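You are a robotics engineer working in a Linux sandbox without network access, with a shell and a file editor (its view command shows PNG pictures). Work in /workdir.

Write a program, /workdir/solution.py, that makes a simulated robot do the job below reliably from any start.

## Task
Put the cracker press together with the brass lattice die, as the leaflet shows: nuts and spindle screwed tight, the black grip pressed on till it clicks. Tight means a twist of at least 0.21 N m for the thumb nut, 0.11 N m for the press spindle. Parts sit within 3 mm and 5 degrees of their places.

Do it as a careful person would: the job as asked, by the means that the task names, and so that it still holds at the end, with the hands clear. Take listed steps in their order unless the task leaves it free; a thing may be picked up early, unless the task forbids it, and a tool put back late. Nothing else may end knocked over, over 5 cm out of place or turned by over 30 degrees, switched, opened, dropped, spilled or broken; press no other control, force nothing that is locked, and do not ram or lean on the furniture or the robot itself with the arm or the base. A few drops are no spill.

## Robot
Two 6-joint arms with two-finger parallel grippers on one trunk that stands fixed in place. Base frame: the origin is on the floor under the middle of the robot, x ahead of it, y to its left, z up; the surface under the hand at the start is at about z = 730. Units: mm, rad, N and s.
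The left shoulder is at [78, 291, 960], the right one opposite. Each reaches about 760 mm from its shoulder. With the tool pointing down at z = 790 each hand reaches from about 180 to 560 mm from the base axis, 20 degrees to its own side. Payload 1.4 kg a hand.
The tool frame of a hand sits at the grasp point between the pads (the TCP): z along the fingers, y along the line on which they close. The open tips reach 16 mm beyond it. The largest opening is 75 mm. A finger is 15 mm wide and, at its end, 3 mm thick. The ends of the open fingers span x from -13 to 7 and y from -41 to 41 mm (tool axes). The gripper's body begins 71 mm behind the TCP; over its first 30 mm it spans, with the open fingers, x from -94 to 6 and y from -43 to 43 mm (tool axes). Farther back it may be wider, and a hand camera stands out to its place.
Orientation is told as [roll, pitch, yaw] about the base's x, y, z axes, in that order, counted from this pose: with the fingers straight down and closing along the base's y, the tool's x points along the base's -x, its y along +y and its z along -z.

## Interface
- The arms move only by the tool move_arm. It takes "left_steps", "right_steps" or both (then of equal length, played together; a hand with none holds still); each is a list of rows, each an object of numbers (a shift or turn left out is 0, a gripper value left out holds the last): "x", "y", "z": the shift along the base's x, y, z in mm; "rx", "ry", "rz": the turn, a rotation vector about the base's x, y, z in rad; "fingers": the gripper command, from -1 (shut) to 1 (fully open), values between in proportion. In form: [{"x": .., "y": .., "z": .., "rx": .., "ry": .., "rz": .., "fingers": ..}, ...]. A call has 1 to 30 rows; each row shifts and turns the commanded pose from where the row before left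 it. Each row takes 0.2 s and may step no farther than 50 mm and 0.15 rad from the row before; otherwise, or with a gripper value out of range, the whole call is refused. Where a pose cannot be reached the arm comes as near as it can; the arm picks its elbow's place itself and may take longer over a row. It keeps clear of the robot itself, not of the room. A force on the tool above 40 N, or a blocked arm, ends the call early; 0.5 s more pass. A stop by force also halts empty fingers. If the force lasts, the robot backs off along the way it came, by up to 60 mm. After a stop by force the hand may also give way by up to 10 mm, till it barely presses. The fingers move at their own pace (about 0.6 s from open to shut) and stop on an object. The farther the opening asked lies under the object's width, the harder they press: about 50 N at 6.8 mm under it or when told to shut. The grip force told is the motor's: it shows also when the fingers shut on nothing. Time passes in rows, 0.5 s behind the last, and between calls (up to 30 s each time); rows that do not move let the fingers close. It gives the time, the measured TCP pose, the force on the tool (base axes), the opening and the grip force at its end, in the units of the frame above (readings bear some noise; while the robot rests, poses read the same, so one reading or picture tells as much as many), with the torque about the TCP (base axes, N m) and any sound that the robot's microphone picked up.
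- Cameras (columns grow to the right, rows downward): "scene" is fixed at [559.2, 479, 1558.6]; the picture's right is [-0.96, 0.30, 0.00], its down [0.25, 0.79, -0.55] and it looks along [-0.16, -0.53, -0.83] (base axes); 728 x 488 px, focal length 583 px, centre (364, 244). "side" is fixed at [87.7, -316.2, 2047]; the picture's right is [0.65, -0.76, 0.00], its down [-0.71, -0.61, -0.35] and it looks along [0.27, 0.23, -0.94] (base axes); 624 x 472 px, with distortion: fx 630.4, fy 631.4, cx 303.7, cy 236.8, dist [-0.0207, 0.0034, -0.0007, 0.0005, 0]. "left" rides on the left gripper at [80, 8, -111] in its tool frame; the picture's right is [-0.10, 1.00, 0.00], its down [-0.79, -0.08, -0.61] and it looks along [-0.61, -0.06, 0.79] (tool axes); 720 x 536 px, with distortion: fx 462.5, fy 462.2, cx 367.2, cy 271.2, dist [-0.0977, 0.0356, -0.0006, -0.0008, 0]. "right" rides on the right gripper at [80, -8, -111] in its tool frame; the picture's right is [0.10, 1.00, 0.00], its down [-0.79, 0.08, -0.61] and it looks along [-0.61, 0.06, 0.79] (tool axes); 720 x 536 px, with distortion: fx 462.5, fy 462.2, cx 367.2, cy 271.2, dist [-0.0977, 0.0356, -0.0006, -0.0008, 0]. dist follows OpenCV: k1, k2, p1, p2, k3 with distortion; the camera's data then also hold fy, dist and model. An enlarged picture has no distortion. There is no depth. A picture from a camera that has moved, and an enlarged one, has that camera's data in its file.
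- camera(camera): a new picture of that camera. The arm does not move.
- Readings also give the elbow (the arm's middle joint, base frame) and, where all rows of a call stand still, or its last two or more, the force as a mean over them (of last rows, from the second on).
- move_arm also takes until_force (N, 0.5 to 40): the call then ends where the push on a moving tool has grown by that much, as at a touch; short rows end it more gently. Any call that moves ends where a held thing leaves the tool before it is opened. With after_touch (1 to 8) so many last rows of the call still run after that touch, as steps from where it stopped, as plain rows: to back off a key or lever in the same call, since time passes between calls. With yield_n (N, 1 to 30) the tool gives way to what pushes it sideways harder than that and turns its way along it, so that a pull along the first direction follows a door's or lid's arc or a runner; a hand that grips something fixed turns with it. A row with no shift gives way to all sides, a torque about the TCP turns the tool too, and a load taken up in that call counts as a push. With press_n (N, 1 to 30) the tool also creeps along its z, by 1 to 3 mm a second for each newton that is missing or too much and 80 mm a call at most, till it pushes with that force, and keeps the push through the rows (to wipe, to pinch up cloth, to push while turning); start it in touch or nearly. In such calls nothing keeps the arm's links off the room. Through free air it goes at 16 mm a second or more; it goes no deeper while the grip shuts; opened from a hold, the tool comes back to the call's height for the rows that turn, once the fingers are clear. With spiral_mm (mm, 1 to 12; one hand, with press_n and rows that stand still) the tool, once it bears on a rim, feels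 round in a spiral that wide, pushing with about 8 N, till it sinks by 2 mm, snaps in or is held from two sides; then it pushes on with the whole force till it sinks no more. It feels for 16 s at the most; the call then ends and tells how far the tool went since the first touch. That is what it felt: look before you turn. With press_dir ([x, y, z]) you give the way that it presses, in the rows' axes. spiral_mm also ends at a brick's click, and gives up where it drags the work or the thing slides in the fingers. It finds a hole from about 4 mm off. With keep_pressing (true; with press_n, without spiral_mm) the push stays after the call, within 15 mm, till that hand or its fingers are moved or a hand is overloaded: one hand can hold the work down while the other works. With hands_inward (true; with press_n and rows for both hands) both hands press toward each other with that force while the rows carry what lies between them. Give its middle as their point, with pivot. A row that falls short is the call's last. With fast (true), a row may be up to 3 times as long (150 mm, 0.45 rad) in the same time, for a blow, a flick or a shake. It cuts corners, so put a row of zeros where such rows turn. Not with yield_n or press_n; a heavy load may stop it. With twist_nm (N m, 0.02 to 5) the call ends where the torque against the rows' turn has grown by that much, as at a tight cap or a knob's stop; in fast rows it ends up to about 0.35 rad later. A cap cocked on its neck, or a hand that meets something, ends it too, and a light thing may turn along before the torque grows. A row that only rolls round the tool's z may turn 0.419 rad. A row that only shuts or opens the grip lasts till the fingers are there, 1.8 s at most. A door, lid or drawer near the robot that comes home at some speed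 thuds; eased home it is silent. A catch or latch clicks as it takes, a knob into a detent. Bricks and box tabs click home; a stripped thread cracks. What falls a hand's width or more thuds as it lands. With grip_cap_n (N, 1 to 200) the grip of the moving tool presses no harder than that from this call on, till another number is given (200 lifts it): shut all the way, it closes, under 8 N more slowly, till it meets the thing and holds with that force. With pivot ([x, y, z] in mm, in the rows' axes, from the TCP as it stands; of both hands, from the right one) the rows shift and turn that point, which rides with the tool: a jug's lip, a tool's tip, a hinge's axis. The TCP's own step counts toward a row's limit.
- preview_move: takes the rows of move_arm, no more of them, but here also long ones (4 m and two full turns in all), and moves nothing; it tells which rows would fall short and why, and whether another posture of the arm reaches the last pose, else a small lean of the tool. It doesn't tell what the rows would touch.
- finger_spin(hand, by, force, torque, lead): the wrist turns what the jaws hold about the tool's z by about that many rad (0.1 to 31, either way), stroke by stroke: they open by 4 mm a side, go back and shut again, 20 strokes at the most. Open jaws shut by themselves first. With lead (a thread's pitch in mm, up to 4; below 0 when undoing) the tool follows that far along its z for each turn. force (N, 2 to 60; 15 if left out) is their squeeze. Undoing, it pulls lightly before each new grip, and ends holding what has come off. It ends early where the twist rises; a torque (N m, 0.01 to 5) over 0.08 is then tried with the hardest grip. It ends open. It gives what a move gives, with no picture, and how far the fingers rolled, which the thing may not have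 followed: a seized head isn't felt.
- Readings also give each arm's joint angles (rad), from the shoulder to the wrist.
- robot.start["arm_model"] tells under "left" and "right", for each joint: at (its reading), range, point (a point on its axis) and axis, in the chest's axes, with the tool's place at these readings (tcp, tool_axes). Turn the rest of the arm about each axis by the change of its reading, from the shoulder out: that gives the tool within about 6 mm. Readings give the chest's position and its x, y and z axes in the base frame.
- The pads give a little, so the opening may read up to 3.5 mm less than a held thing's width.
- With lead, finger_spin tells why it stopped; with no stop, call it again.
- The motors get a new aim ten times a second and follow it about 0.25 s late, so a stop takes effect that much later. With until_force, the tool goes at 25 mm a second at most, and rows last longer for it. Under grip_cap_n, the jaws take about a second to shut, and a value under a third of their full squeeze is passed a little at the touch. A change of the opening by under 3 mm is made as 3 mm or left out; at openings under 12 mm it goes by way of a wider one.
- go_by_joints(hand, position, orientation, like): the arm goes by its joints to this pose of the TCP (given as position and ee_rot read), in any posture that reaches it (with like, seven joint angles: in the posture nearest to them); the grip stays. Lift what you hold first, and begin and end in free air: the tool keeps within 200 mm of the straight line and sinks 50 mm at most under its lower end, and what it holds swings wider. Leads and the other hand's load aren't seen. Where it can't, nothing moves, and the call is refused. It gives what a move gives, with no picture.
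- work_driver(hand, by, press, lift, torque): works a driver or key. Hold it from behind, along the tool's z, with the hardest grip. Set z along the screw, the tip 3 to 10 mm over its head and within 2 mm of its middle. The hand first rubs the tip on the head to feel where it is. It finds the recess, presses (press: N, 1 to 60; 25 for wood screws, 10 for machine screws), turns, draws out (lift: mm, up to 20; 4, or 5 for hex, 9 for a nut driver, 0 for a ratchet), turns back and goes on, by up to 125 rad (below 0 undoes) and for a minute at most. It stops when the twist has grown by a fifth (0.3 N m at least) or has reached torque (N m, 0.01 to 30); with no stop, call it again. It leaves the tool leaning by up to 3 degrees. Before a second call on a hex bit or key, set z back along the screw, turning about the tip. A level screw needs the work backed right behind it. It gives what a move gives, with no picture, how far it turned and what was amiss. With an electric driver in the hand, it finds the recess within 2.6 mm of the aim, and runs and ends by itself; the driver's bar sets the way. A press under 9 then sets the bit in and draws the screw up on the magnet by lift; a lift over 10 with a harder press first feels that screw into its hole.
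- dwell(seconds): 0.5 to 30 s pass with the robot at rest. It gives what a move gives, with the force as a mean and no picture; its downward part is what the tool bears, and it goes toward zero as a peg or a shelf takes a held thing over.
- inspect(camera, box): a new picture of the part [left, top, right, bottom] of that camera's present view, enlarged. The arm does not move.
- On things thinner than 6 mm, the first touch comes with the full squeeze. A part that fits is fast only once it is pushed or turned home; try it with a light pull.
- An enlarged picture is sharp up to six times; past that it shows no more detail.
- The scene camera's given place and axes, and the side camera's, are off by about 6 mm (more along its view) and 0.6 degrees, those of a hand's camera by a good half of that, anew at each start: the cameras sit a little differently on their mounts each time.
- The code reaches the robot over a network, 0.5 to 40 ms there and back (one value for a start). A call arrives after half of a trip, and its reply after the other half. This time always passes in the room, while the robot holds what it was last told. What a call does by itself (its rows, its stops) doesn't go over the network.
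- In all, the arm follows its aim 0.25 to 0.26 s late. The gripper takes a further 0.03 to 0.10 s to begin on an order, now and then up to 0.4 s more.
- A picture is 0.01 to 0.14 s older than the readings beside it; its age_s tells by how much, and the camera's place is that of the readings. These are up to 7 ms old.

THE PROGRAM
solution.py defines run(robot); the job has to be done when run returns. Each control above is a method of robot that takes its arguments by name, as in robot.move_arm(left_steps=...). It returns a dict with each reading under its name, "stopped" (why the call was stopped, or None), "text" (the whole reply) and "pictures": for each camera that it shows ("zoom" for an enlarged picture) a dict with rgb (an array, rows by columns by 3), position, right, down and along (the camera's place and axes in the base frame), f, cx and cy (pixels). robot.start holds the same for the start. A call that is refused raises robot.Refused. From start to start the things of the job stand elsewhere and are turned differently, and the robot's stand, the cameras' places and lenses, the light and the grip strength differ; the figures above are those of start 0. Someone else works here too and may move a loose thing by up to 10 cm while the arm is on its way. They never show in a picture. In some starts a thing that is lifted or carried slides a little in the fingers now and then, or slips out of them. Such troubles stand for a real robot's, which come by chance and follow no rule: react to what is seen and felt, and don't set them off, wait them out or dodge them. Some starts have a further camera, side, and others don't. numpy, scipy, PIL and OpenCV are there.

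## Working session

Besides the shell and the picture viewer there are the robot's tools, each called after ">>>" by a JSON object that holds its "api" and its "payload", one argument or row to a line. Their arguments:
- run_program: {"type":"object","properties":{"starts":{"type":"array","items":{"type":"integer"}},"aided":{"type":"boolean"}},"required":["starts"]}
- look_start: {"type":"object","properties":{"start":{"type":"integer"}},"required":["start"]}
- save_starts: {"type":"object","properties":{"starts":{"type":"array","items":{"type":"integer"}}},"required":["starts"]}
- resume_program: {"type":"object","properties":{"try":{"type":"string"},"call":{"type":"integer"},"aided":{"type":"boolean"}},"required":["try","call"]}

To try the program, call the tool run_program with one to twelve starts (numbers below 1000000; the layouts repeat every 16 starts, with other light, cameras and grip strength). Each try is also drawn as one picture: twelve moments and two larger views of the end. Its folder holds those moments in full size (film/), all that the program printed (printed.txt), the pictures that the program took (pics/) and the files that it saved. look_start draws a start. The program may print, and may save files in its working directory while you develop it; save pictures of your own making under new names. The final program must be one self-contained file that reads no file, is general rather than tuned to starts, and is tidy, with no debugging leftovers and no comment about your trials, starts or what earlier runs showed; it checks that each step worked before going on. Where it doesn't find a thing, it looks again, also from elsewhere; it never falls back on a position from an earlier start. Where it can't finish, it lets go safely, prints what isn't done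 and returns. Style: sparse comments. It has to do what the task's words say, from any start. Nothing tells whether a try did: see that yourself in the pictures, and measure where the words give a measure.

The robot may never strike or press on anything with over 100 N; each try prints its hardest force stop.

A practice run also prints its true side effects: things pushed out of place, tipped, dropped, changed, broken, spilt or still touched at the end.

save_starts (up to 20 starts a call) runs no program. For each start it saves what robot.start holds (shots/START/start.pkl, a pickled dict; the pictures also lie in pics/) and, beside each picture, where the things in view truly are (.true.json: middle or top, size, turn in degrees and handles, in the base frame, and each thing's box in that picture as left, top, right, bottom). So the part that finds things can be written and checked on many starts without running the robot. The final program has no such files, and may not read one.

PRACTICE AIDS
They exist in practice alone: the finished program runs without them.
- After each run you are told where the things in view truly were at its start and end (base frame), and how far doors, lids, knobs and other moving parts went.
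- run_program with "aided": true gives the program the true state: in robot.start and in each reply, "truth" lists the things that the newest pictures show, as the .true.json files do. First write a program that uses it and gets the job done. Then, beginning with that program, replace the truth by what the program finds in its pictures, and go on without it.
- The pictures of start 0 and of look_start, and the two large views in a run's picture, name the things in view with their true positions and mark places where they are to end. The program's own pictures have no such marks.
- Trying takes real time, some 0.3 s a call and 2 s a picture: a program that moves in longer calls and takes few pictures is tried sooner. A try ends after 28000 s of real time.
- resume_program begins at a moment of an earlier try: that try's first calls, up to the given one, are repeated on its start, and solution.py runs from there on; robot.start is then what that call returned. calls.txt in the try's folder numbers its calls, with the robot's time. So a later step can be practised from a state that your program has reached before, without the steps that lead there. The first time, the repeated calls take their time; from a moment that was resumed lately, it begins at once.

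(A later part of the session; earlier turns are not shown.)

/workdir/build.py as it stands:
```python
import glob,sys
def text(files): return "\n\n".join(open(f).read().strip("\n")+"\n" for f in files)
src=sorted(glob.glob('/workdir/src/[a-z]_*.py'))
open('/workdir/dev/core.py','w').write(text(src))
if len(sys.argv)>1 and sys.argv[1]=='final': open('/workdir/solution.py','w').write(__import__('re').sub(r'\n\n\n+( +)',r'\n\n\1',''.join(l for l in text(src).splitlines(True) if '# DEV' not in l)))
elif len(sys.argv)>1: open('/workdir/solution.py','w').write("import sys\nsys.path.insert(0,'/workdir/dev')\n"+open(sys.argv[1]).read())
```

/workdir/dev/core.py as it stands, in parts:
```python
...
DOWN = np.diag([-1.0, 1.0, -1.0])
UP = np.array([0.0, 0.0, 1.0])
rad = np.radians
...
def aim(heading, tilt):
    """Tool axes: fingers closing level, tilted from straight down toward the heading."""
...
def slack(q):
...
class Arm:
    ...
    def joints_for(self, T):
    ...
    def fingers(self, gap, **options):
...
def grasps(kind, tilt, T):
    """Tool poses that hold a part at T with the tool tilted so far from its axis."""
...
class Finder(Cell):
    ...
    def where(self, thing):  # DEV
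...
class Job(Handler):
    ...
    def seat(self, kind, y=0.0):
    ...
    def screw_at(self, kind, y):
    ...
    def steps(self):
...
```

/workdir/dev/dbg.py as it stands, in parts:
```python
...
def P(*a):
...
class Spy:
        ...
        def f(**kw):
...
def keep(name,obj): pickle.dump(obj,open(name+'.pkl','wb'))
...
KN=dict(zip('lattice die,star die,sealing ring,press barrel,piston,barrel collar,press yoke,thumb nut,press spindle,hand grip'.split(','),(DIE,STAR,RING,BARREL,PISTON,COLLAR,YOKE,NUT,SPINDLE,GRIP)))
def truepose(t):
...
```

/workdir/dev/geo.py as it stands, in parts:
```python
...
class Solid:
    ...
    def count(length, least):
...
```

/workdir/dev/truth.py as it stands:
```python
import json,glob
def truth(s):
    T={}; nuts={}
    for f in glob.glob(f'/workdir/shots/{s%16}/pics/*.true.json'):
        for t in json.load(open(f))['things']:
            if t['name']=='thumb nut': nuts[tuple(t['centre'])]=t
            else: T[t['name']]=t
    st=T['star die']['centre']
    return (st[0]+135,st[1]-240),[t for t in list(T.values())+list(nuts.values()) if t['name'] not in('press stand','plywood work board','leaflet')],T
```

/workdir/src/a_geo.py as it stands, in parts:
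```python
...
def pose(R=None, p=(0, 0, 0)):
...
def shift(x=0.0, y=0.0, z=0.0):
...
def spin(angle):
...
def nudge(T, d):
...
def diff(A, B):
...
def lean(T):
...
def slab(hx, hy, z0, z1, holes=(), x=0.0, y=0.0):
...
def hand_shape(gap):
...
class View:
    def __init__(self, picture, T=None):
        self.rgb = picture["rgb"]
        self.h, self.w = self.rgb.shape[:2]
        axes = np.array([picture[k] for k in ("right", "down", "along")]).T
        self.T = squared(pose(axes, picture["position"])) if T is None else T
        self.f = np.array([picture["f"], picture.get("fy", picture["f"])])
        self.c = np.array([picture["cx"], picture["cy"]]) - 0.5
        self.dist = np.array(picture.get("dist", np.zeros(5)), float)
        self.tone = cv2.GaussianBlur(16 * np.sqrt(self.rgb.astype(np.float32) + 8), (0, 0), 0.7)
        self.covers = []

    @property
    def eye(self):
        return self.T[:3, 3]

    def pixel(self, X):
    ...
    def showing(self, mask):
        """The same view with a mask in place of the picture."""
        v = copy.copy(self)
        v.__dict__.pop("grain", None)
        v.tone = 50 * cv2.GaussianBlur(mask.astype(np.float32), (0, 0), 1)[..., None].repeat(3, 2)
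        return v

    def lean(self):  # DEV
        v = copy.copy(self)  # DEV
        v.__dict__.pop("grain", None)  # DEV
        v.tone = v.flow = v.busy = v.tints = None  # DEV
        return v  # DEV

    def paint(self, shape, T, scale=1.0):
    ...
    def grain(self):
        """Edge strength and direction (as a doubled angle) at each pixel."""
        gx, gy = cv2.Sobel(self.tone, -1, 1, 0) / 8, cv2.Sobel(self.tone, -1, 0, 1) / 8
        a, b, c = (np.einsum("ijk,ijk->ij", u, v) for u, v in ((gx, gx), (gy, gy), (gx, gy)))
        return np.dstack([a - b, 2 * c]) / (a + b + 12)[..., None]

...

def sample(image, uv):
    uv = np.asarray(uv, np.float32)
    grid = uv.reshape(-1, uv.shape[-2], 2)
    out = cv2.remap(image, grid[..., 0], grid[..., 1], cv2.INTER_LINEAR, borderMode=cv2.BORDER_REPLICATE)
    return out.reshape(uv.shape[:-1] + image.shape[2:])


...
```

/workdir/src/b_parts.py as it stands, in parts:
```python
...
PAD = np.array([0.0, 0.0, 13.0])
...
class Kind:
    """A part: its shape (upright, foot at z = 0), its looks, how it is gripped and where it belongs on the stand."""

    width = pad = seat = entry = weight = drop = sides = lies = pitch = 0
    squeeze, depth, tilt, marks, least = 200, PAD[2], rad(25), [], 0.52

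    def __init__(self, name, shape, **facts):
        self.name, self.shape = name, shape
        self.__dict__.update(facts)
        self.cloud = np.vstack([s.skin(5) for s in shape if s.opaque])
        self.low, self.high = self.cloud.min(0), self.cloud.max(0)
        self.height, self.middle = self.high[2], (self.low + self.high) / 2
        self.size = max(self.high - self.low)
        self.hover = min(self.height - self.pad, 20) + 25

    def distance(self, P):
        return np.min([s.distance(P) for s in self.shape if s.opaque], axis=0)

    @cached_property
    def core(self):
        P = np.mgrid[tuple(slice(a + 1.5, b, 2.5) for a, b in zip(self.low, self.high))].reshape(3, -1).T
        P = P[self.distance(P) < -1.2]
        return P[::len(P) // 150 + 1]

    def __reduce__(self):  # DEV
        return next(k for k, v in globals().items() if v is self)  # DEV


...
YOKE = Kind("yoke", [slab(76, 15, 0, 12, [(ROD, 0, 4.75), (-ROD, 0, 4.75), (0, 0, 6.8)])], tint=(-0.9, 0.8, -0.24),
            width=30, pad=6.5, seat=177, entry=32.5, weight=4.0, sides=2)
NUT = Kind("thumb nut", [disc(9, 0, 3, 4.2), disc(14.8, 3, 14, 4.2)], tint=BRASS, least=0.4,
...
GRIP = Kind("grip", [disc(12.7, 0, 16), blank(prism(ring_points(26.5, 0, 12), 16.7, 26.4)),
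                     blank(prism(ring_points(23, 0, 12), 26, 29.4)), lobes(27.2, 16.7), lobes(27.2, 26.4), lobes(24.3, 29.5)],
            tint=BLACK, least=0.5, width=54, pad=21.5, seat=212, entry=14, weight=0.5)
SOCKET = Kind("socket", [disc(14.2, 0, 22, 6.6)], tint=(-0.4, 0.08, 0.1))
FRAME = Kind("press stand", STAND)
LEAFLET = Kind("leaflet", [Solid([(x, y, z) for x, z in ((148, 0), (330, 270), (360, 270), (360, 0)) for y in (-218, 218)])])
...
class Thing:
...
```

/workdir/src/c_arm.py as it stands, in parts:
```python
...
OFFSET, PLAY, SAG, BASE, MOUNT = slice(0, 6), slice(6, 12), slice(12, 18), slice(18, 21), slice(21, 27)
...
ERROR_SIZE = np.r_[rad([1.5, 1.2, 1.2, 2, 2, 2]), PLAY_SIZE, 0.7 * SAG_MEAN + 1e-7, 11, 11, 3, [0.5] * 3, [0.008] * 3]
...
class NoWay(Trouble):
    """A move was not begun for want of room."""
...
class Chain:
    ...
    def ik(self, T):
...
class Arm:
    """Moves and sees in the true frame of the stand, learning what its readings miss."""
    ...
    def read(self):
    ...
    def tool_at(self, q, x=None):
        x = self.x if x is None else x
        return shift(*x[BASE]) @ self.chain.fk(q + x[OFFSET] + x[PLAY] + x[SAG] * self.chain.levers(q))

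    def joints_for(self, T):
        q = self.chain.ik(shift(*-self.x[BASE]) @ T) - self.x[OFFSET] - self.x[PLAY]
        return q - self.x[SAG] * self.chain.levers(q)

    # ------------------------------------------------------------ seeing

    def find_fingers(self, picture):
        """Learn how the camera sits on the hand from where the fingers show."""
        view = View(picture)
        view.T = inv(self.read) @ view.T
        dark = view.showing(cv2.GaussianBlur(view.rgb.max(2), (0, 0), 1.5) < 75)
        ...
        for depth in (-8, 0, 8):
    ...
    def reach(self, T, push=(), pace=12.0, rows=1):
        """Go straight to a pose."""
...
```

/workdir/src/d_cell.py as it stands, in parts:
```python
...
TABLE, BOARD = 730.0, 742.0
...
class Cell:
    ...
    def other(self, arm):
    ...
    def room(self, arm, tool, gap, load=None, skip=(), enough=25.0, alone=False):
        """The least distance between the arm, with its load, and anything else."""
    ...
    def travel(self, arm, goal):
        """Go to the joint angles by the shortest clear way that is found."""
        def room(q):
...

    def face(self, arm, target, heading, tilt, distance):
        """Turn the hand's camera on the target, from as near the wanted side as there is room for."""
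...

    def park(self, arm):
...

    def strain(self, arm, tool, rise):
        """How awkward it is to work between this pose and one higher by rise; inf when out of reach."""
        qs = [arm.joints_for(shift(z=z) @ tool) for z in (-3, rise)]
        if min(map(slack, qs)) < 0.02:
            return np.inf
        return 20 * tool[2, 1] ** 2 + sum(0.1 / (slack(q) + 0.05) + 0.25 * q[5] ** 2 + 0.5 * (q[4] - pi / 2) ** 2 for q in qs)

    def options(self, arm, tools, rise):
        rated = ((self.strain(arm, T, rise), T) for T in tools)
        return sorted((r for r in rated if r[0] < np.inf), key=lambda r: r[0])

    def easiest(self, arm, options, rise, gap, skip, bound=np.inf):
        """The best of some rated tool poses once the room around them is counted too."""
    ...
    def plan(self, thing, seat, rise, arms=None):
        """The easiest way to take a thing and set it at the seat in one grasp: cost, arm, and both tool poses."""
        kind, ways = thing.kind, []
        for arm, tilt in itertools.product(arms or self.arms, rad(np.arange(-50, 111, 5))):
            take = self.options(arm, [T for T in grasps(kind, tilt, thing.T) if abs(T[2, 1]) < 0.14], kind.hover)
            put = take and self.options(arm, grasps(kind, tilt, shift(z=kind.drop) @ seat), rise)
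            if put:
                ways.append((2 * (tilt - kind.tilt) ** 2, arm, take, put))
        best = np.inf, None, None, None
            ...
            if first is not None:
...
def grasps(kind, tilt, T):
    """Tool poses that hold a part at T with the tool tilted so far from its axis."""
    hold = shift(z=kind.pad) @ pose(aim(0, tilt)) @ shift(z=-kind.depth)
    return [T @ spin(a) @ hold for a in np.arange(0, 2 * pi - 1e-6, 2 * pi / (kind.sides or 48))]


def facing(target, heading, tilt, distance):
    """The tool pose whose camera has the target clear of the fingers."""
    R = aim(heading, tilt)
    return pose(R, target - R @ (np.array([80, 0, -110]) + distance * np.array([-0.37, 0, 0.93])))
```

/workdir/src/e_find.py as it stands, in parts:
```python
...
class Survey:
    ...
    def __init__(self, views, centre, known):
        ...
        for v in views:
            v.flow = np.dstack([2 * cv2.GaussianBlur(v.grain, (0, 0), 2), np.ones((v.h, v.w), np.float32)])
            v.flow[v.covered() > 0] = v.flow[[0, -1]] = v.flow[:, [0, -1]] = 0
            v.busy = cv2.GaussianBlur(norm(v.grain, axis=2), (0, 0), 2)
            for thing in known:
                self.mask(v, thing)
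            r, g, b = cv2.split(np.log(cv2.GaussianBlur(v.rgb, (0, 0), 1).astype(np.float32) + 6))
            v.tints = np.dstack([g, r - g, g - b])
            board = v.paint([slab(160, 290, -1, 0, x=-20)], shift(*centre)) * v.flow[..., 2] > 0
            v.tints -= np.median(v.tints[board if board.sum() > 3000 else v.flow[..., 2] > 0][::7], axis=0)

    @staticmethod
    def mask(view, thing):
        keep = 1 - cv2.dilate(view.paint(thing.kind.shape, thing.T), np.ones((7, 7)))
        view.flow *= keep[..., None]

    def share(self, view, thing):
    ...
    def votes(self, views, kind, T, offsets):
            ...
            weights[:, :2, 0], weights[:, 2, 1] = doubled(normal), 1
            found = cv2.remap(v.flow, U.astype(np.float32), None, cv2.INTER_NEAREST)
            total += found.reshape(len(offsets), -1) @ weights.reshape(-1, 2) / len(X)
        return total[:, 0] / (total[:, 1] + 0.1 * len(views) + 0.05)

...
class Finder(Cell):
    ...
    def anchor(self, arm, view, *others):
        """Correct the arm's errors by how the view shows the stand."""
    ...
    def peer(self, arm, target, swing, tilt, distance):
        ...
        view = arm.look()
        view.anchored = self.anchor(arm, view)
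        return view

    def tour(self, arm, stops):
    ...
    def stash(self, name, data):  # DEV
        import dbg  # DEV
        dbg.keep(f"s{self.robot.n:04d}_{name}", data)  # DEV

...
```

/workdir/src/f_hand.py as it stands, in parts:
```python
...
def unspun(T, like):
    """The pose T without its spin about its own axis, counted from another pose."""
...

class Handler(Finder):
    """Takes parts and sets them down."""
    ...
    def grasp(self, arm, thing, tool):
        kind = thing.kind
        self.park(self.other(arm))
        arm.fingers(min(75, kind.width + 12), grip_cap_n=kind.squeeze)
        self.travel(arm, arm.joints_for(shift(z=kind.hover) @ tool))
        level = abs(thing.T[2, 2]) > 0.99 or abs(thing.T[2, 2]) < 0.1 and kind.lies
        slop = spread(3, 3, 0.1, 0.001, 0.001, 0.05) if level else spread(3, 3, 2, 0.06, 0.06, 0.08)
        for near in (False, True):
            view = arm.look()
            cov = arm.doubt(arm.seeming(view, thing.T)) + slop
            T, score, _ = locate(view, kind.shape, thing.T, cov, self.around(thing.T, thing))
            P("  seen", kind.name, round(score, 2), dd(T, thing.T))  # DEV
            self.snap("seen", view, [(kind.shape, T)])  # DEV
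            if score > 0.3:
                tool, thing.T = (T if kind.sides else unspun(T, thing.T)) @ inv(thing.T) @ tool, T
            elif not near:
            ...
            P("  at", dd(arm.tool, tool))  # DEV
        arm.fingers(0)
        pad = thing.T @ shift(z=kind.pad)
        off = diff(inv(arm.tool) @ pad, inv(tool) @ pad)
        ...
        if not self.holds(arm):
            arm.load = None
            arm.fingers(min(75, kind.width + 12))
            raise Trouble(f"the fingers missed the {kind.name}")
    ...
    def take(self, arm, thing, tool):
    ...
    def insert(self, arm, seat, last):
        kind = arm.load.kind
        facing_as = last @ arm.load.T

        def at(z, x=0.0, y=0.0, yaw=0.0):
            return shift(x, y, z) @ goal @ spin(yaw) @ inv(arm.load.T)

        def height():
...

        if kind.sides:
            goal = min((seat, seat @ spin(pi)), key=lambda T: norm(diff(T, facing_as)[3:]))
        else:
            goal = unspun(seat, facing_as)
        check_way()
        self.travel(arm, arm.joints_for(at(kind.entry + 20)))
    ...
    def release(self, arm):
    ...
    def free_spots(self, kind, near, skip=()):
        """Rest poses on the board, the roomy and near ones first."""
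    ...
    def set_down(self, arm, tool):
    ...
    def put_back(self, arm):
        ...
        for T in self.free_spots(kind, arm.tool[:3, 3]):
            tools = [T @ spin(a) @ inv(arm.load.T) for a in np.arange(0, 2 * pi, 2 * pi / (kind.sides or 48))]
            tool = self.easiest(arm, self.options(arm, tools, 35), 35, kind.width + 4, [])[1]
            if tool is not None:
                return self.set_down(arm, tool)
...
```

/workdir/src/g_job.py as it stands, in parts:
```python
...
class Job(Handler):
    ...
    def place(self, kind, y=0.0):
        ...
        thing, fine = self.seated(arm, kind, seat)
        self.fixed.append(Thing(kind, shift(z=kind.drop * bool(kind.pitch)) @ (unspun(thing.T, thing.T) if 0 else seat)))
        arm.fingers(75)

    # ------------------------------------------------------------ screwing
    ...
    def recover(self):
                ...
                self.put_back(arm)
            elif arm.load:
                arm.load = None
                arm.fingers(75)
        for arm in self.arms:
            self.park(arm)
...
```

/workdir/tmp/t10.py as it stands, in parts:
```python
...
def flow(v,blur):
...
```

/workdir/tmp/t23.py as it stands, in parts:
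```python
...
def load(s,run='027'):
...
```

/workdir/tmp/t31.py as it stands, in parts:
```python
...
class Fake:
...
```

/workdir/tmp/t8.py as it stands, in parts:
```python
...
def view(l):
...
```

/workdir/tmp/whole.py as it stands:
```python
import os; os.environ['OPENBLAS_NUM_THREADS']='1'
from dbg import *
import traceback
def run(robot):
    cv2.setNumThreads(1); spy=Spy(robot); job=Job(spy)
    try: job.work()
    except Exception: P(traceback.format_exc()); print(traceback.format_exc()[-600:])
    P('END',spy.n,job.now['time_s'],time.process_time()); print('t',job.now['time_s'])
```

```bash
cd /workdir/tmp; cat > t32.py <<'E'
from t31 import *
from truth import truth
for s in range(16):
    (x0,y0),L,_=truth(s); J=Job(Fake(s)); st=shift(x0,y0,742); J.stand=st; J.centre=st[:3,3]; seat=J.seat(YOKE)
    out=[]
    for a in J.arms:
        for tilt in (20,30,40,50):
            best=max(((slack(q:=a.joints_for(shift(z=40)@T)),int(np.argmin(np.minimum(q-LIMITS[:,0],LIMITS[:,1]-q))),slack(a.joints_for(T)),slack(a.joints_for(shift(z=52)@T))) for T in grasps(YOKE,rad(tilt),seat)))
            out.append(f"{best[0]:5.2f}j{best[1]}")
        out.append('|')
    print(s,round(x0),round(y0),J.now['chest position'],*out)
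E
python3 t32.py
```

```text
0 485 -75 [0.1, 0.0, 960.1] -0.24j2 -0.24j2 -0.24j2  0.37j2 | -0.10j3  0.13j3  0.29j3  0.44j3 |
1 485 25 [-0.0, -0.2, 959.9] -0.24j2  0.06j3  0.32j3  0.53j3 | -0.24j2 -0.24j2  0.22j2  0.56j2 |
2 485 -25 [-0.1, 0.0, 959.9] -0.24j2 -0.24j2  0.22j2  0.56j2 | -0.24j2  0.06j3  0.32j3  0.53j3 |
3 485 25 [-0.1, -0.1, 959.9] -0.24j2  0.06j3  0.32j3  0.53j3 | -0.24j2 -0.24j2  0.22j2  0.56j2 |
4 485 -75 [0.0, 0.0, 960.1] -0.24j2 -0.24j2 -0.24j2  0.37j2 | -0.10j3  0.13j3  0.29j3  0.44j3 |
5 485 -25 [0.2, 0.0, 960.0] -0.24j2 -0.24j2  0.23j2  0.56j2 | -0.24j2  0.07j3  0.32j3  0.53j3 |
6 485 25 [0.0, 0.0, 960.0] -0.24j2  0.06j3  0.32j3  0.53j3 | -0.24j2 -0.24j2  0.22j2  0.56j2 |
7 535 -75 [-0.1, 0.0, 959.8] -0.24j2 -0.24j2 -0.24j2 -0.24j2 | -0.24j2 -0.24j2 -0.24j2  0.20j3 |
8 485 -25 [-0.1, -0.0, 960.1] -0.24j2 -0.24j2  0.22j2  0.56j2 | -0.24j2  0.06j3  0.32j3  0.53j3 |
9 485 -75 [0.0, -0.2, 959.9] -0.24j2 -0.24j2 -0.24j2  0.37j2 | -0.11j3  0.12j3  0.29j3  0.44j3 |
10 485 -75 [-0.1, 0.0, 960.1] -0.24j2 -0.24j2 -0.24j2  0.37j2 | -0.10j3  0.12j3  0.29j3  0.44j3 |
11 485 25 [0.0, -0.2, 960.2] -0.24j2  0.07j3  0.32j3  0.53j3 | -0.24j2 -0.24j2  0.23j2  0.56j2 |
12 535 -125 [-0.1, 0.1, 960.1] -0.24j2 -0.24j2 -0.24j2 -0.24j2 | -0.25j3 -0.24j2 -0.09j3  0.08j3 |
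13 485 -125 [0.1, -0.1, 960.0] -0.24j2 -0.24j2 -0.24j2 -0.04j2 | -0.01j3  0.12j3  0.22j3  0.31j3 |
14 485 -25 [-0.0, 0.2, 960.1] -0.24j2 -0.24j2  0.22j2  0.56j2 | -0.24j2  0.06j3  0.32j3  0.53j3 |
15 485 -25 [-0.1, 0.0, 960.1] -0.24j2 -0.24j2  0.22j2  0.56j2 | -0.24j2  0.06j3  0.32j3  0.53j3 |
```

```bash
cd /workdir; cat > tmp/ed.py <<'E'
def sub(p,a,b):
    p='/workdir/src/'+p; s=open(p).read(); assert s.count(a)>=1,(p,a); open(p,'w').write(s.replace(a,b))
E
python3 - <<'E'
import sys; sys.path.insert(0,'tmp')
from ed import sub
sub('b_parts.py','lies = pitch = 0','lies = pitch = play = 0')
sub('b_parts.py','weight=4.0, sides=2)','weight=4.0, sides=2, play=0.13)')
sub('c_arm.py','''    # ------------------------------------------------------------ seeing
''','''    def relaxed(self, T, most):
        """The tool pose, with its closing line tipped by up to most where the arm falls short of it."""
        axis = np.cross(T[:3, 1], UP)
        axis *= np.sign(T[:3, 1] @ (T[:3, 3] - self.chain.base))
        for angle in np.arange(0, most + 0.005, 0.01):
            tipped = nudge(T @ shift(*PAD), np.r_[0, 0, 0, angle * axis]) @ shift(*-PAD)
            if slack(self.joints_for(tipped)) > 0.04:
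                break
        return tipped

    # ------------------------------------------------------------ seeing
''')
sub('d_cell.py','''    def strain(self, arm, tool, rise):
        """How awkward it is to work between this pose and one higher by rise; inf when out of reach."""
        qs = [arm.joints_for(shift(z=z) @ tool) for z in (-3, rise)]
        if min(map(slack, qs)) < 0.02:
            return np.inf
        return 20 * tool[2, 1] ** 2 + sum(0.1 / (slack(q) + 0.05) + 0.25 * q[5] ** 2 + 0.5 * (q[4] - pi / 2) ** 2 for q in qs)

    def options(self, arm, tools, rise):
        rated = ((self.strain(arm, T, rise), T) for T in tools)
''','''    def strain(self, arm, tool, rise, play):
        """How awkward it is to work between this pose and one higher by rise; inf when out of reach."""
        cost = 0
        for z in (-3, rise):
            T = arm.relaxed(shift(z=z) @ tool, play) if play else shift(z=z) @ tool
            q = arm.joints_for(T)
            if slack(q) < 0.02:
                return np.inf
            cost += (10 + 3000 * play) * T[2, 1] ** 2 + 0.1 / (slack(q) + 0.05) + 0.25 * q[5] ** 2 + 0.5 * (q[4] - pi / 2) ** 2
        return cost

    def options(self, arm, tools, rise, play=0):
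        rated = ((self.strain(arm, T, rise, play), T) for T in tools)
''')
sub('d_cell.py','rad(np.arange(-50, 111, 5))','rad(np.arange(-110, 111, 5))')
sub('d_cell.py','''            take = self.options(arm, [T for T in grasps(kind, tilt, thing.T) if abs(T[2, 1]) < 0.14], kind.hover)
            put = take and self.options(arm, grasps(kind, tilt, shift(z=kind.drop) @ seat), rise)
''','''            take = self.options(arm, grasps(kind, tilt, thing.T), kind.hover)
            put = take and self.options(arm, grasps(kind, tilt, shift(z=kind.drop) @ seat), rise, kind.play * (seat[2, 3] > BOARD + 50))
''')
sub('d_cell.py','''    """Tool poses that hold a part at T with the tool tilted so far from its axis."""
    hold = shift(z=kind.pad) @ pose(aim(0, tilt)) @ shift(z=-kind.depth)
    return [T @ spin(a) @ hold for a in np.arange(0, 2 * pi - 1e-6, 2 * pi / (kind.sides or 48))]
''','''    """Tool poses that hold a part at T with the tool tilted so far from its axis."""
    return spun(kind, T, shift(z=kind.pad) @ pose(aim(0, tilt)) @ shift(z=-kind.depth))


def spun(kind, T, hold):
    """Tool poses with one hold on a part at T, all round it, whose fingers close level and point no higher than level."""
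    tools = T @ spins(kind.sides or 48) @ hold
    lowest = tools[:, 2, 3] + 80 * tools[:, 2, 0] - 111 * tools[:, 2, 2]
    return tools[(abs(tools[:, 2, 1]) < 0.14) & (tools[:, 2, 2] < 0.3) & (lowest > TABLE)]


@lru_cache(maxsize=None)
def spins(n):
    return np.array([spin(a) for a in np.arange(n) * 2 * pi / n])
''')
sub('d_cell.py','ways.append((2 * (tilt - kind.tilt) ** 2,','ways.append((min(2 * (tilt - kind.tilt) ** 2, 3),')
sub('f_hand.py','''            return shift(x, y, z) @ goal @ spin(yaw) @ inv(arm.load.T)
''','''            return arm.relaxed(shift(x, y, z) @ goal @ spin(yaw) @ inv(arm.load.T), kind.play)
''')
sub('f_hand.py','''            tools = [T @ spin(a) @ inv(arm.load.T) for a in np.arange(0, 2 * pi, 2 * pi / (kind.sides or 48))]
            tool = self.easiest(arm, self.options(arm, tools, 35), 35, kind.width + 4, [])[1]
''','''            tool = self.easiest(arm, self.options(arm, spun(kind, T, inv(arm.load.T)), 35), 35, kind.width + 4, [])[1]
''')
sub('f_hand.py','''        kind = thing.kind
        for T in self.free_spots(kind, thing.middle, [thing])[:40]:
            self.loose.remove(thing)
            onward = self.plan(Thing(kind, T), seat, rise)[0]
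            self.loose.append(thing)
            if onward < 12:
                _, arm, first, last = self.plan(thing, shift(z=-kind.drop) @ T, 35)
                if arm:
                    self.take(arm, thing, first)
                    return self.set_down(arm, unspun(T, last @ arm.load.T) @ inv(arm.load.T))
        raise NoWay(f"no way to take the {kind.name}")
''','''        kind, best = thing.kind, (np.inf,)
        for i, T in enumerate(self.free_spots(kind, thing.middle, [thing])):
            if i > 80 or i > 24 and best[0] < 25:
                break
            self.loose.remove(thing)
            onward = self.plan(Thing(kind, T), seat, rise)[0]
            self.loose.append(thing)
            if onward < best[0]:
                cost, *way = self.plan(thing, shift(z=-kind.drop) @ T, 35)
                best = min(best, (cost + onward, T, *way), key=lambda b: b[0])
        if best[0] == np.inf:
            raise NoWay(f"no way to take the {kind.name}")
        _, T, arm, first, last = best
        P("shunt", best[0], self.where(Thing(kind, T)))  # DEV
        self.take(arm, thing, first)
        self.set_down(arm, alike(kind, T, last @ arm.load.T) @ inv(arm.load.T))
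''')
sub('f_hand.py','''class Handler(''','''def alike(kind, T, like):
    """Of the poses in which a part looks as it does at T, the one nearest to another pose."""
    if kind.sides:
        return min(T @ spins(kind.sides), key=lambda S: norm(diff(S, like)[3:]))
    return unspun(T, like)


class Handler(''')
sub('f_hand.py','''        if kind.sides:
            goal = min((seat, seat @ spin(pi)), key=lambda T: norm(diff(T, facing_as)[3:]))
        else:
            goal = unspun(seat, facing_as)
''','')
sub('f_hand.py','''        facing_as = last @ arm.load.T
''','''        goal = alike(kind, seat, last @ arm.load.T)
''')
sub('f_hand.py','(T if kind.sides else unspun(T, thing.T)) @ inv','alike(kind, T, thing.T) @ inv')
E
python3 build.py tmp/whole.py
cat > tmp/t33.py <<'E'
from t26 import *
import dbg,core
dbg.P=lambda *a:None
class Fake:
    def __init__(s,st):
        s.start=pickle.load(open(f'/workdir/shots/{st%16}/start.pkl','rb')); s.n=0; s.t=0; s.bad=0
    def screws(s,*a): return 0
    def move_arm(s,**k):
        out={'stopped':None}
        for a in s.job.arms:
            rows=k.get(a.side+'_steps')
            if not rows: continue
            T=a.read
            for r in rows:
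                T=nudge(T,np.array([r.get(x,0) for x in 'x y z rx ry rz'.split()])); s.t+=.2
                if slack(a.chain.ik(T))<-0.005: s.bad+=1
                if 'fingers' in r: out[a.side+'_finger_gap']=max((r['fingers']+1)*37.5,s.width if r['fingers']<-.99 else 0)
            out[a.side+'_position']=T[:3,3]; out[a.side+'_ee_rot']=Rotation.from_matrix(T[:3,:3]@DOWN).as_euler('xyz'); s.t+=.5
        return out
class J(Job):
    def check_load(s,arm): pass
    def snap(s,*a): pass
    def mark(s,*a): pass
    def gauge(s,*a): return 0,1
    def examine(s,arm,t):
        ways=((35,15),(-35,15),(0,-5)); n=0; s.park(s.other(arm))
        for sw,ti in ways:
            x,y,_=t.middle-arm.chain.base
            try: s.face(arm,t.middle,atan2(y,x)+rad(sw),rad(ti),250+t.kind.height/2); n+=1
            except NoWay: pass
        if n<3: print('[views',n,end='] ')
        t.examined=True
    def seated(s,arm,k,seat): return Thing(k,seat),True
    def grasp(s,arm,t,tool): s.robot.width=t.kind.width; super().grasp(arm,t,tool)
    def stroke(s,arm,t,*a,**k): s.robot.width=t.kind.width; return super().stroke(arm,t,*a,**k)[0],True
    def shunt(s,*a): print('[shunt',end='] '); super().shunt(*a)
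    def click(s):
        seat,thing=s.seat(GRIP),s.screw_at(GRIP,0); _,arm,tool,_=s.plan(thing,seat,30); s.grasp(arm,thing,tool); s.fixed.append(s.release(arm))
core.locate=lambda v,sh,T,*a,**k:(T,1,0)
Arm.look=lambda s:None
Arm.doubt=lambda s,*a:0
def mk(s,seed=0):
    rng=np.random.default_rng(s+100*seed); (x0,y0),L,_=truth(s); f=Fake(s); j=J(f); f.job=j
    e=np.r_[rng.normal(0,6,2),0]; st=shift(*e)@shift(x0,y0,742); j.stand=st; j.centre=st[:3,3]; j.fixed=[Thing(FRAME,st),Thing(LEAFLET,st)]
    for a in j.arms: a.x[OFFSET]=rng.normal(0,1,6)*ERROR_SIZE[OFFSET]; a.x[BASE]=e
    j.loose=[Thing(KN[t['name']],shift(*e)@truepose({'yaw':0,'tilt':0,**t})) for t in L if t['name'] in KN]+[Thing(SOCKET,st@shift(82,-151))]
    return j
if __name__=='__main__':
  for s in map(int,sys.argv[1:]):
    j=mk(s); t0=time.time(); print(s,end=' ')
    for name,step in list(j.steps())[1:]:
        try: step()
        except Trouble as e: print('FAIL',name,e,end=' '); break
        if j.robot.bad: print('[bad',name,j.robot.bad,end='] '); j.robot.bad=0
    else:
        try: [j.park(a) for a in j.arms]
        except Trouble as e: print('FAIL park',e)
    print(len(j.loose),'cpu',round(time.time()-t0),'sim',round(j.robot.t),flush=True)
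E
cd tmp; (python3 t33.py 0 1 2 3 4 5 6 7 > o1.txt 2>&1 &  python3 t33.py 8 9 10 11 12 13 14 15 > o2.txt 2>&1; wait); cat o1.txt o2.txt
```

```text
0 [views 0] FAIL set in the barrel no clear way for the right arm 10 cpu 5 sim 68
1 [views 0] FAIL set in the sealing ring no clear way for the left arm 11 cpu 3 sim 41
2 FAIL set in the sealing ring no clear way for the left arm 11 cpu 2 sim 33
3 [views 0] FAIL set in the sealing ring no clear way for the left arm 11 cpu 3 sim 39
4 FAIL set in the barrel no clear way for the right arm 10 cpu 5 sim 100
5 [views 0] FAIL set in the sealing ring no clear way for the right arm 11 cpu 3 sim 35
6 [views 0] FAIL set in the sealing ring no clear way for the left arm 11 cpu 3 sim 41
7 FAIL set in the barrel no clear way for the right arm 10 cpu 3 sim 84
8 [bad set in the lattice die 2] [views 0] FAIL set in the sealing ring no clear way for the right arm 11 cpu 4 sim 34
9 FAIL set in the barrel no clear way for the right arm 10 cpu 4 sim 85
10 FAIL set in the barrel no clear way for the right arm 10 cpu 4 sim 83
11 [views 0] FAIL set in the sealing ring no clear way for the left arm 11 cpu 3 sim 34
12 FAIL set in the sealing ring no clear way for the left arm 11 cpu 2 sim 42
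13 [views 0] FAIL set in the sealing ring no clear way for the right arm 11 cpu 3 sim 43
14 FAIL set in the sealing ring no clear way for the left arm 11 cpu 2 sim 40
15 [bad set in the lattice die 1] FAIL set in the sealing ring no clear way for the left arm 11 cpu 2 sim 34
```

```bash
cd /workdir; python3 - <<'E'
import sys; sys.path.insert(0,'tmp')
from ed import sub
sub('d_cell.py','''    def face(self''','''    def approach(self, arm, tool, gap):
        """Go to a pose and have the empty fingers so far open there."""
        self.park(self.other(arm))
        early = self.room(arm, arm.tool, gap) > 8
        if early:
            arm.fingers(gap)
        self.travel(arm, arm.joints_for(tool))
        if not early:
            arm.fingers(gap)

    def face(self''')
sub('f_hand.py','''        self.park(self.other(arm))
        arm.fingers(min(75, kind.width + 12), grip_cap_n=kind.squeeze)
        self.travel(arm, arm.joints_for(shift(z=kind.hover) @ tool))
''','''        self.approach(arm, shift(z=kind.hover) @ tool, kind.width + 12)
''')
sub('f_hand.py','''        arm.fingers(0)
''','''        arm.fingers(0, grip_cap_n=kind.squeeze)
''')
sub('f_hand.py','arm.fingers(min(75, kind.width + 12))','arm.fingers(kind.width + 12)')
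sub('g_job.py','''        self.park(self.other(arm))
        arm.fingers(thing.kind.width + 14)
        self.travel(arm, arm.joints_for(shift(z=height + 25) @ tools[0]))
''','''        self.approach(arm, shift(z=height + 25) @ tools[0], thing.kind.width + 14)
''')
sub('g_job.py','''@ (unspun(thing.T, thing.T) if 0 else seat)))
        arm.fingers(75)
''','''@ seat))
''')
sub('g_job.py','''            elif arm.load:
                arm.load = None
                arm.fingers(75)
''','''            arm.load = None
''')
E
python3 build.py tmp/whole.py
cd tmp; (python3 t33.py 0 1 2 3 4 5 6 7 > o1.txt 2>&1 &  python3 t33.py 8 9 10 11 12 13 14 15 > o2.txt 2>&1; wait); cat o1.txt o2.txt
```

```text
0 FAIL set in the yoke the yoke would not go in 6 cpu 9 sim 290
1 FAIL set in the piston the piston would not go home 8 cpu 6 sim 171
2 FAIL set in the piston the piston would not go home 8 cpu 6 sim 178
3 FAIL set in the piston the piston would not go home 8 cpu 6 sim 166
4 FAIL set in the piston the piston would not go home 8 cpu 7 sim 197
5 FAIL set in the piston the piston would not go home 8 cpu 6 sim 183
6 FAIL set in the piston the piston would not go home 8 cpu 6 sim 167
7 FAIL set in the yoke the yoke would not go in 6 cpu 7 sim 305
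8 [bad set in the lattice die 2] FAIL set in the piston the piston would not go home 8 cpu 6 sim 170
9 FAIL set in the yoke the yoke would not go in 6 cpu 9 sim 298
10 FAIL set in the yoke the yoke would not go in 6 cpu 8 sim 291
11 FAIL set in the piston the piston would not go home 8 cpu 5 sim 168
12 FAIL set in the yoke the yoke would not go in 6 cpu 8 sim 307
13 FAIL start the spindle the spindle would not go home 3 cpu 14 sim 821
14 FAIL set in the piston the piston would not go home 8 cpu 5 sim 181
15 [bad set in the lattice die 1] FAIL set in the yoke the yoke would not go in 6 cpu 8 sim 294
```

```bash
cd /workdir/tmp; python3 - <<'E'
s=open('t33.py').read()
s=s.replace("            T=a.read\n","            T=getattr(a,'sent',a.read)\n").replace("            out[a.side+'_position']=","            a.sent=T; T=a.chain.fk(a.goal); out[a.side+'_position']=")
open('t33.py','w').write(s)
E
(python3 t33.py 0 1 2 3 4 5 6 7 > o1.txt 2>&1 &  python3 t33.py 8 9 10 11 12 13 14 15 > o2.txt 2>&1; wait); cat o1.txt o2.txt
```

```text
0 [views 2] [shunt] 2 cpu 23 sim 979
1 2 cpu 18 sim 906
2 2 cpu 19 sim 914
3 [views 2] 2 cpu 18 sim 902
4 [shunt] FAIL start the spindle no way to take the spindle 4 cpu 24 sim 708
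5 2 cpu 17 sim 922
6 2 cpu 17 sim 919
7 2 cpu 16 sim 927
8 [bad set in the lattice die 2] [views 2] 2 cpu 19 sim 907
9 2 cpu 18 sim 928
10 2 cpu 18 sim 916
11 2 cpu 20 sim 908
12 [bad start the spindle 2] [bad run the spindle down 5] 2 cpu 16 sim 932
13 2 cpu 16 sim 940
14 2 cpu 15 sim 912
15 [bad set in the lattice die 1] 2 cpu 17 sim 924
```

```bash
cd /workdir; free -m; python3 - <<'E'
import sys; sys.path.insert(0,'tmp')
from ed import sub
sub('a_geo.py','''        self.tone = cv2.GaussianBlur(16 * np.sqrt(self.rgb.astype(np.float32) + 8), (0, 0), 0.7)
        self.covers = []
''','''        self.covers = []

    @cached_property
    def tone(self):
        return (50 * cv2.GaussianBlur(16 * np.sqrt(self.rgb.astype(np.float32) + 8), (0, 0), 0.7)).astype(np.int16)
''')
sub('a_geo.py','v.tone = 50 * cv2.GaussianBlur(mask.astype(np.float32), (0, 0), 1)[..., None].repeat(3, 2)','v.tone = (2500 * cv2.GaussianBlur(mask.astype(np.float32), (0, 0), 1)).astype(np.int16)[..., None].repeat(3, 2)')
sub('a_geo.py','''        v.__dict__.pop("grain", None)  # DEV
        v.tone = v.flow = v.busy = v.tints = None  # DEV
''','''        [v.__dict__.pop(k, None) for k in ("grain", "tone", "flow", "busy", "tints")]  # DEV
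''')
sub('a_geo.py','gx, gy = cv2.Sobel(self.tone, -1, 1, 0) / 8, cv2.Sobel(self.tone, -1, 0, 1) / 8','gx, gy = (cv2.Sobel(self.tone, cv2.CV_32F, *order) / 400 for order in ((1, 0), (0, 1)))')
sub('a_geo.py','''def sample(image, uv):
    uv = np.asarray(uv, np.float32)
    grid = uv.reshape(-1, uv.shape[-2], 2)
    out = cv2.remap(image, grid[..., 0], grid[..., 1], cv2.INTER_LINEAR, borderMode=cv2.BORDER_REPLICATE)
    return out.reshape(uv.shape[:-1] + image.shape[2:])
''','''def packed(image):
    return np.clip(np.round(50 * image), -127, 127).astype(np.int8)


def sample(image, uv):
    """An image's values at some pixels; images of whole numbers hold fiftieths."""
    grid = np.asarray(uv, np.float32).reshape(-1, uv.shape[-2], 2)
    method = cv2.INTER_NEAREST if image.dtype == np.int8 else cv2.INTER_LINEAR
    out = cv2.remap(image, grid, None, method, borderMode=cv2.BORDER_REPLICATE).reshape(uv.shape[:-1] + image.shape[2:])
    return out if image.dtype == np.float32 else out * np.float32(0.02)
''')
sub('e_find.py','''            v.flow = np.dstack([2 * cv2.GaussianBlur(v.grain, (0, 0), 2), np.ones((v.h, v.w), np.float32)])
''','''            v.flow = packed(np.dstack([2 * cv2.GaussianBlur(v.grain, (0, 0), 2), np.ones((v.h, v.w), np.float32)]))
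''')
sub('e_find.py','''            v.busy = cv2.GaussianBlur(norm(v.grain, axis=2), (0, 0), 2)
''','''            v.busy = packed(cv2.GaussianBlur(norm(v.grain, axis=2), (0, 0), 2))
            del v.grain
''')
sub('e_find.py','''            v.tints = np.dstack([g, r - g, g - b])
            board = v.paint([slab(160, 290, -1, 0, x=-20)], shift(*centre)) * v.flow[..., 2] > 0
            v.tints -= np.median(v.tints[board if board.sum() > 3000 else v.flow[..., 2] > 0][::7], axis=0)
''','''            tints, free = np.dstack([g, r - g, g - b]), v.flow[..., 2] > 0
            board = free & (v.paint([slab(160, 290, -1, 0, x=-20)], shift(*centre)) > 0)
            v.tints = packed(tints - np.median(tints[board if board.sum() > 3000 else free][::7], axis=0))
''')
sub('e_find.py','''        keep = 1 - cv2.dilate(view.paint(thing.kind.shape, thing.T), np.ones((7, 7)))
        view.flow *= keep[..., None]
''','''        view.flow[cv2.dilate(view.paint(thing.kind.shape, thing.T), np.ones((7, 7))) > 0] = 0
''')
sub('e_find.py','''            found = cv2.remap(v.flow, U.astype(np.float32), None, cv2.INTER_NEAREST)
            total += found.reshape(len(offsets), -1) @ weights.reshape(-1, 2) / len(X)
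''','''            total += sample(v.flow, U).reshape(len(offsets), -1) @ weights.reshape(-1, 2) / len(X)
''')
sub('e_find.py','''        view.anchored = self.anchor(arm, view)
''','''        view.anchored = self.anchor(arm, view)
        view.__dict__.pop("grain", None)
''')
sub('e_find.py','''        dbg.keep(f"s{self.robot.n:04d}_{name}", data)''','''        dbg.stash(f"s{self.robot.n:04d}_{name}", *data)''')
E
cat >> dev/dbg.py <<'E'
def retone(v):
    for k in ('tone','grain'): v.__dict__.pop(k,None)
    return v
def slim(view):
    v=view.lean(); v.rgb=cv2.imencode('.jpg',v.rgb,[1,95])[1]; v.covers=[(v.gap,v.covers[0][1]),(75,v.covers[1][1])]; return v
def fat(v):
    v.rgb=cv2.imdecode(v.rgb,1); v.covers=[(hand_shape(g),T) for g,T in v.covers]; return v
def stash(name,stand,fixed,loose,views): keep(name,(stand,fixed,loose,[slim(v) for v in views]))
def unstash(f):
    a,b,c,V=pickle.load(open(f,'rb')); return a,b,c,[fat(v) for v in V]
E
python3 build.py tmp/whole.py; cd tmp; sed -i '/ghosts/d' t28.py; /usr/bin/time -v python3 t28.py 17 2>&1 | egrep "barr|Maximum|Error|line"; /usr/bin/time -v python3 -c "import t26" 2>&1 | grep Maximum; rm -rf ../runs/00* ../runs/01*
```

```text
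               total        used        free      shared  buff/cache   available
Mem:            3984         331        3553          13         321        3653
Swap:              0           0           0
bash: line 220: /usr/bin/time: No such file or directory
```

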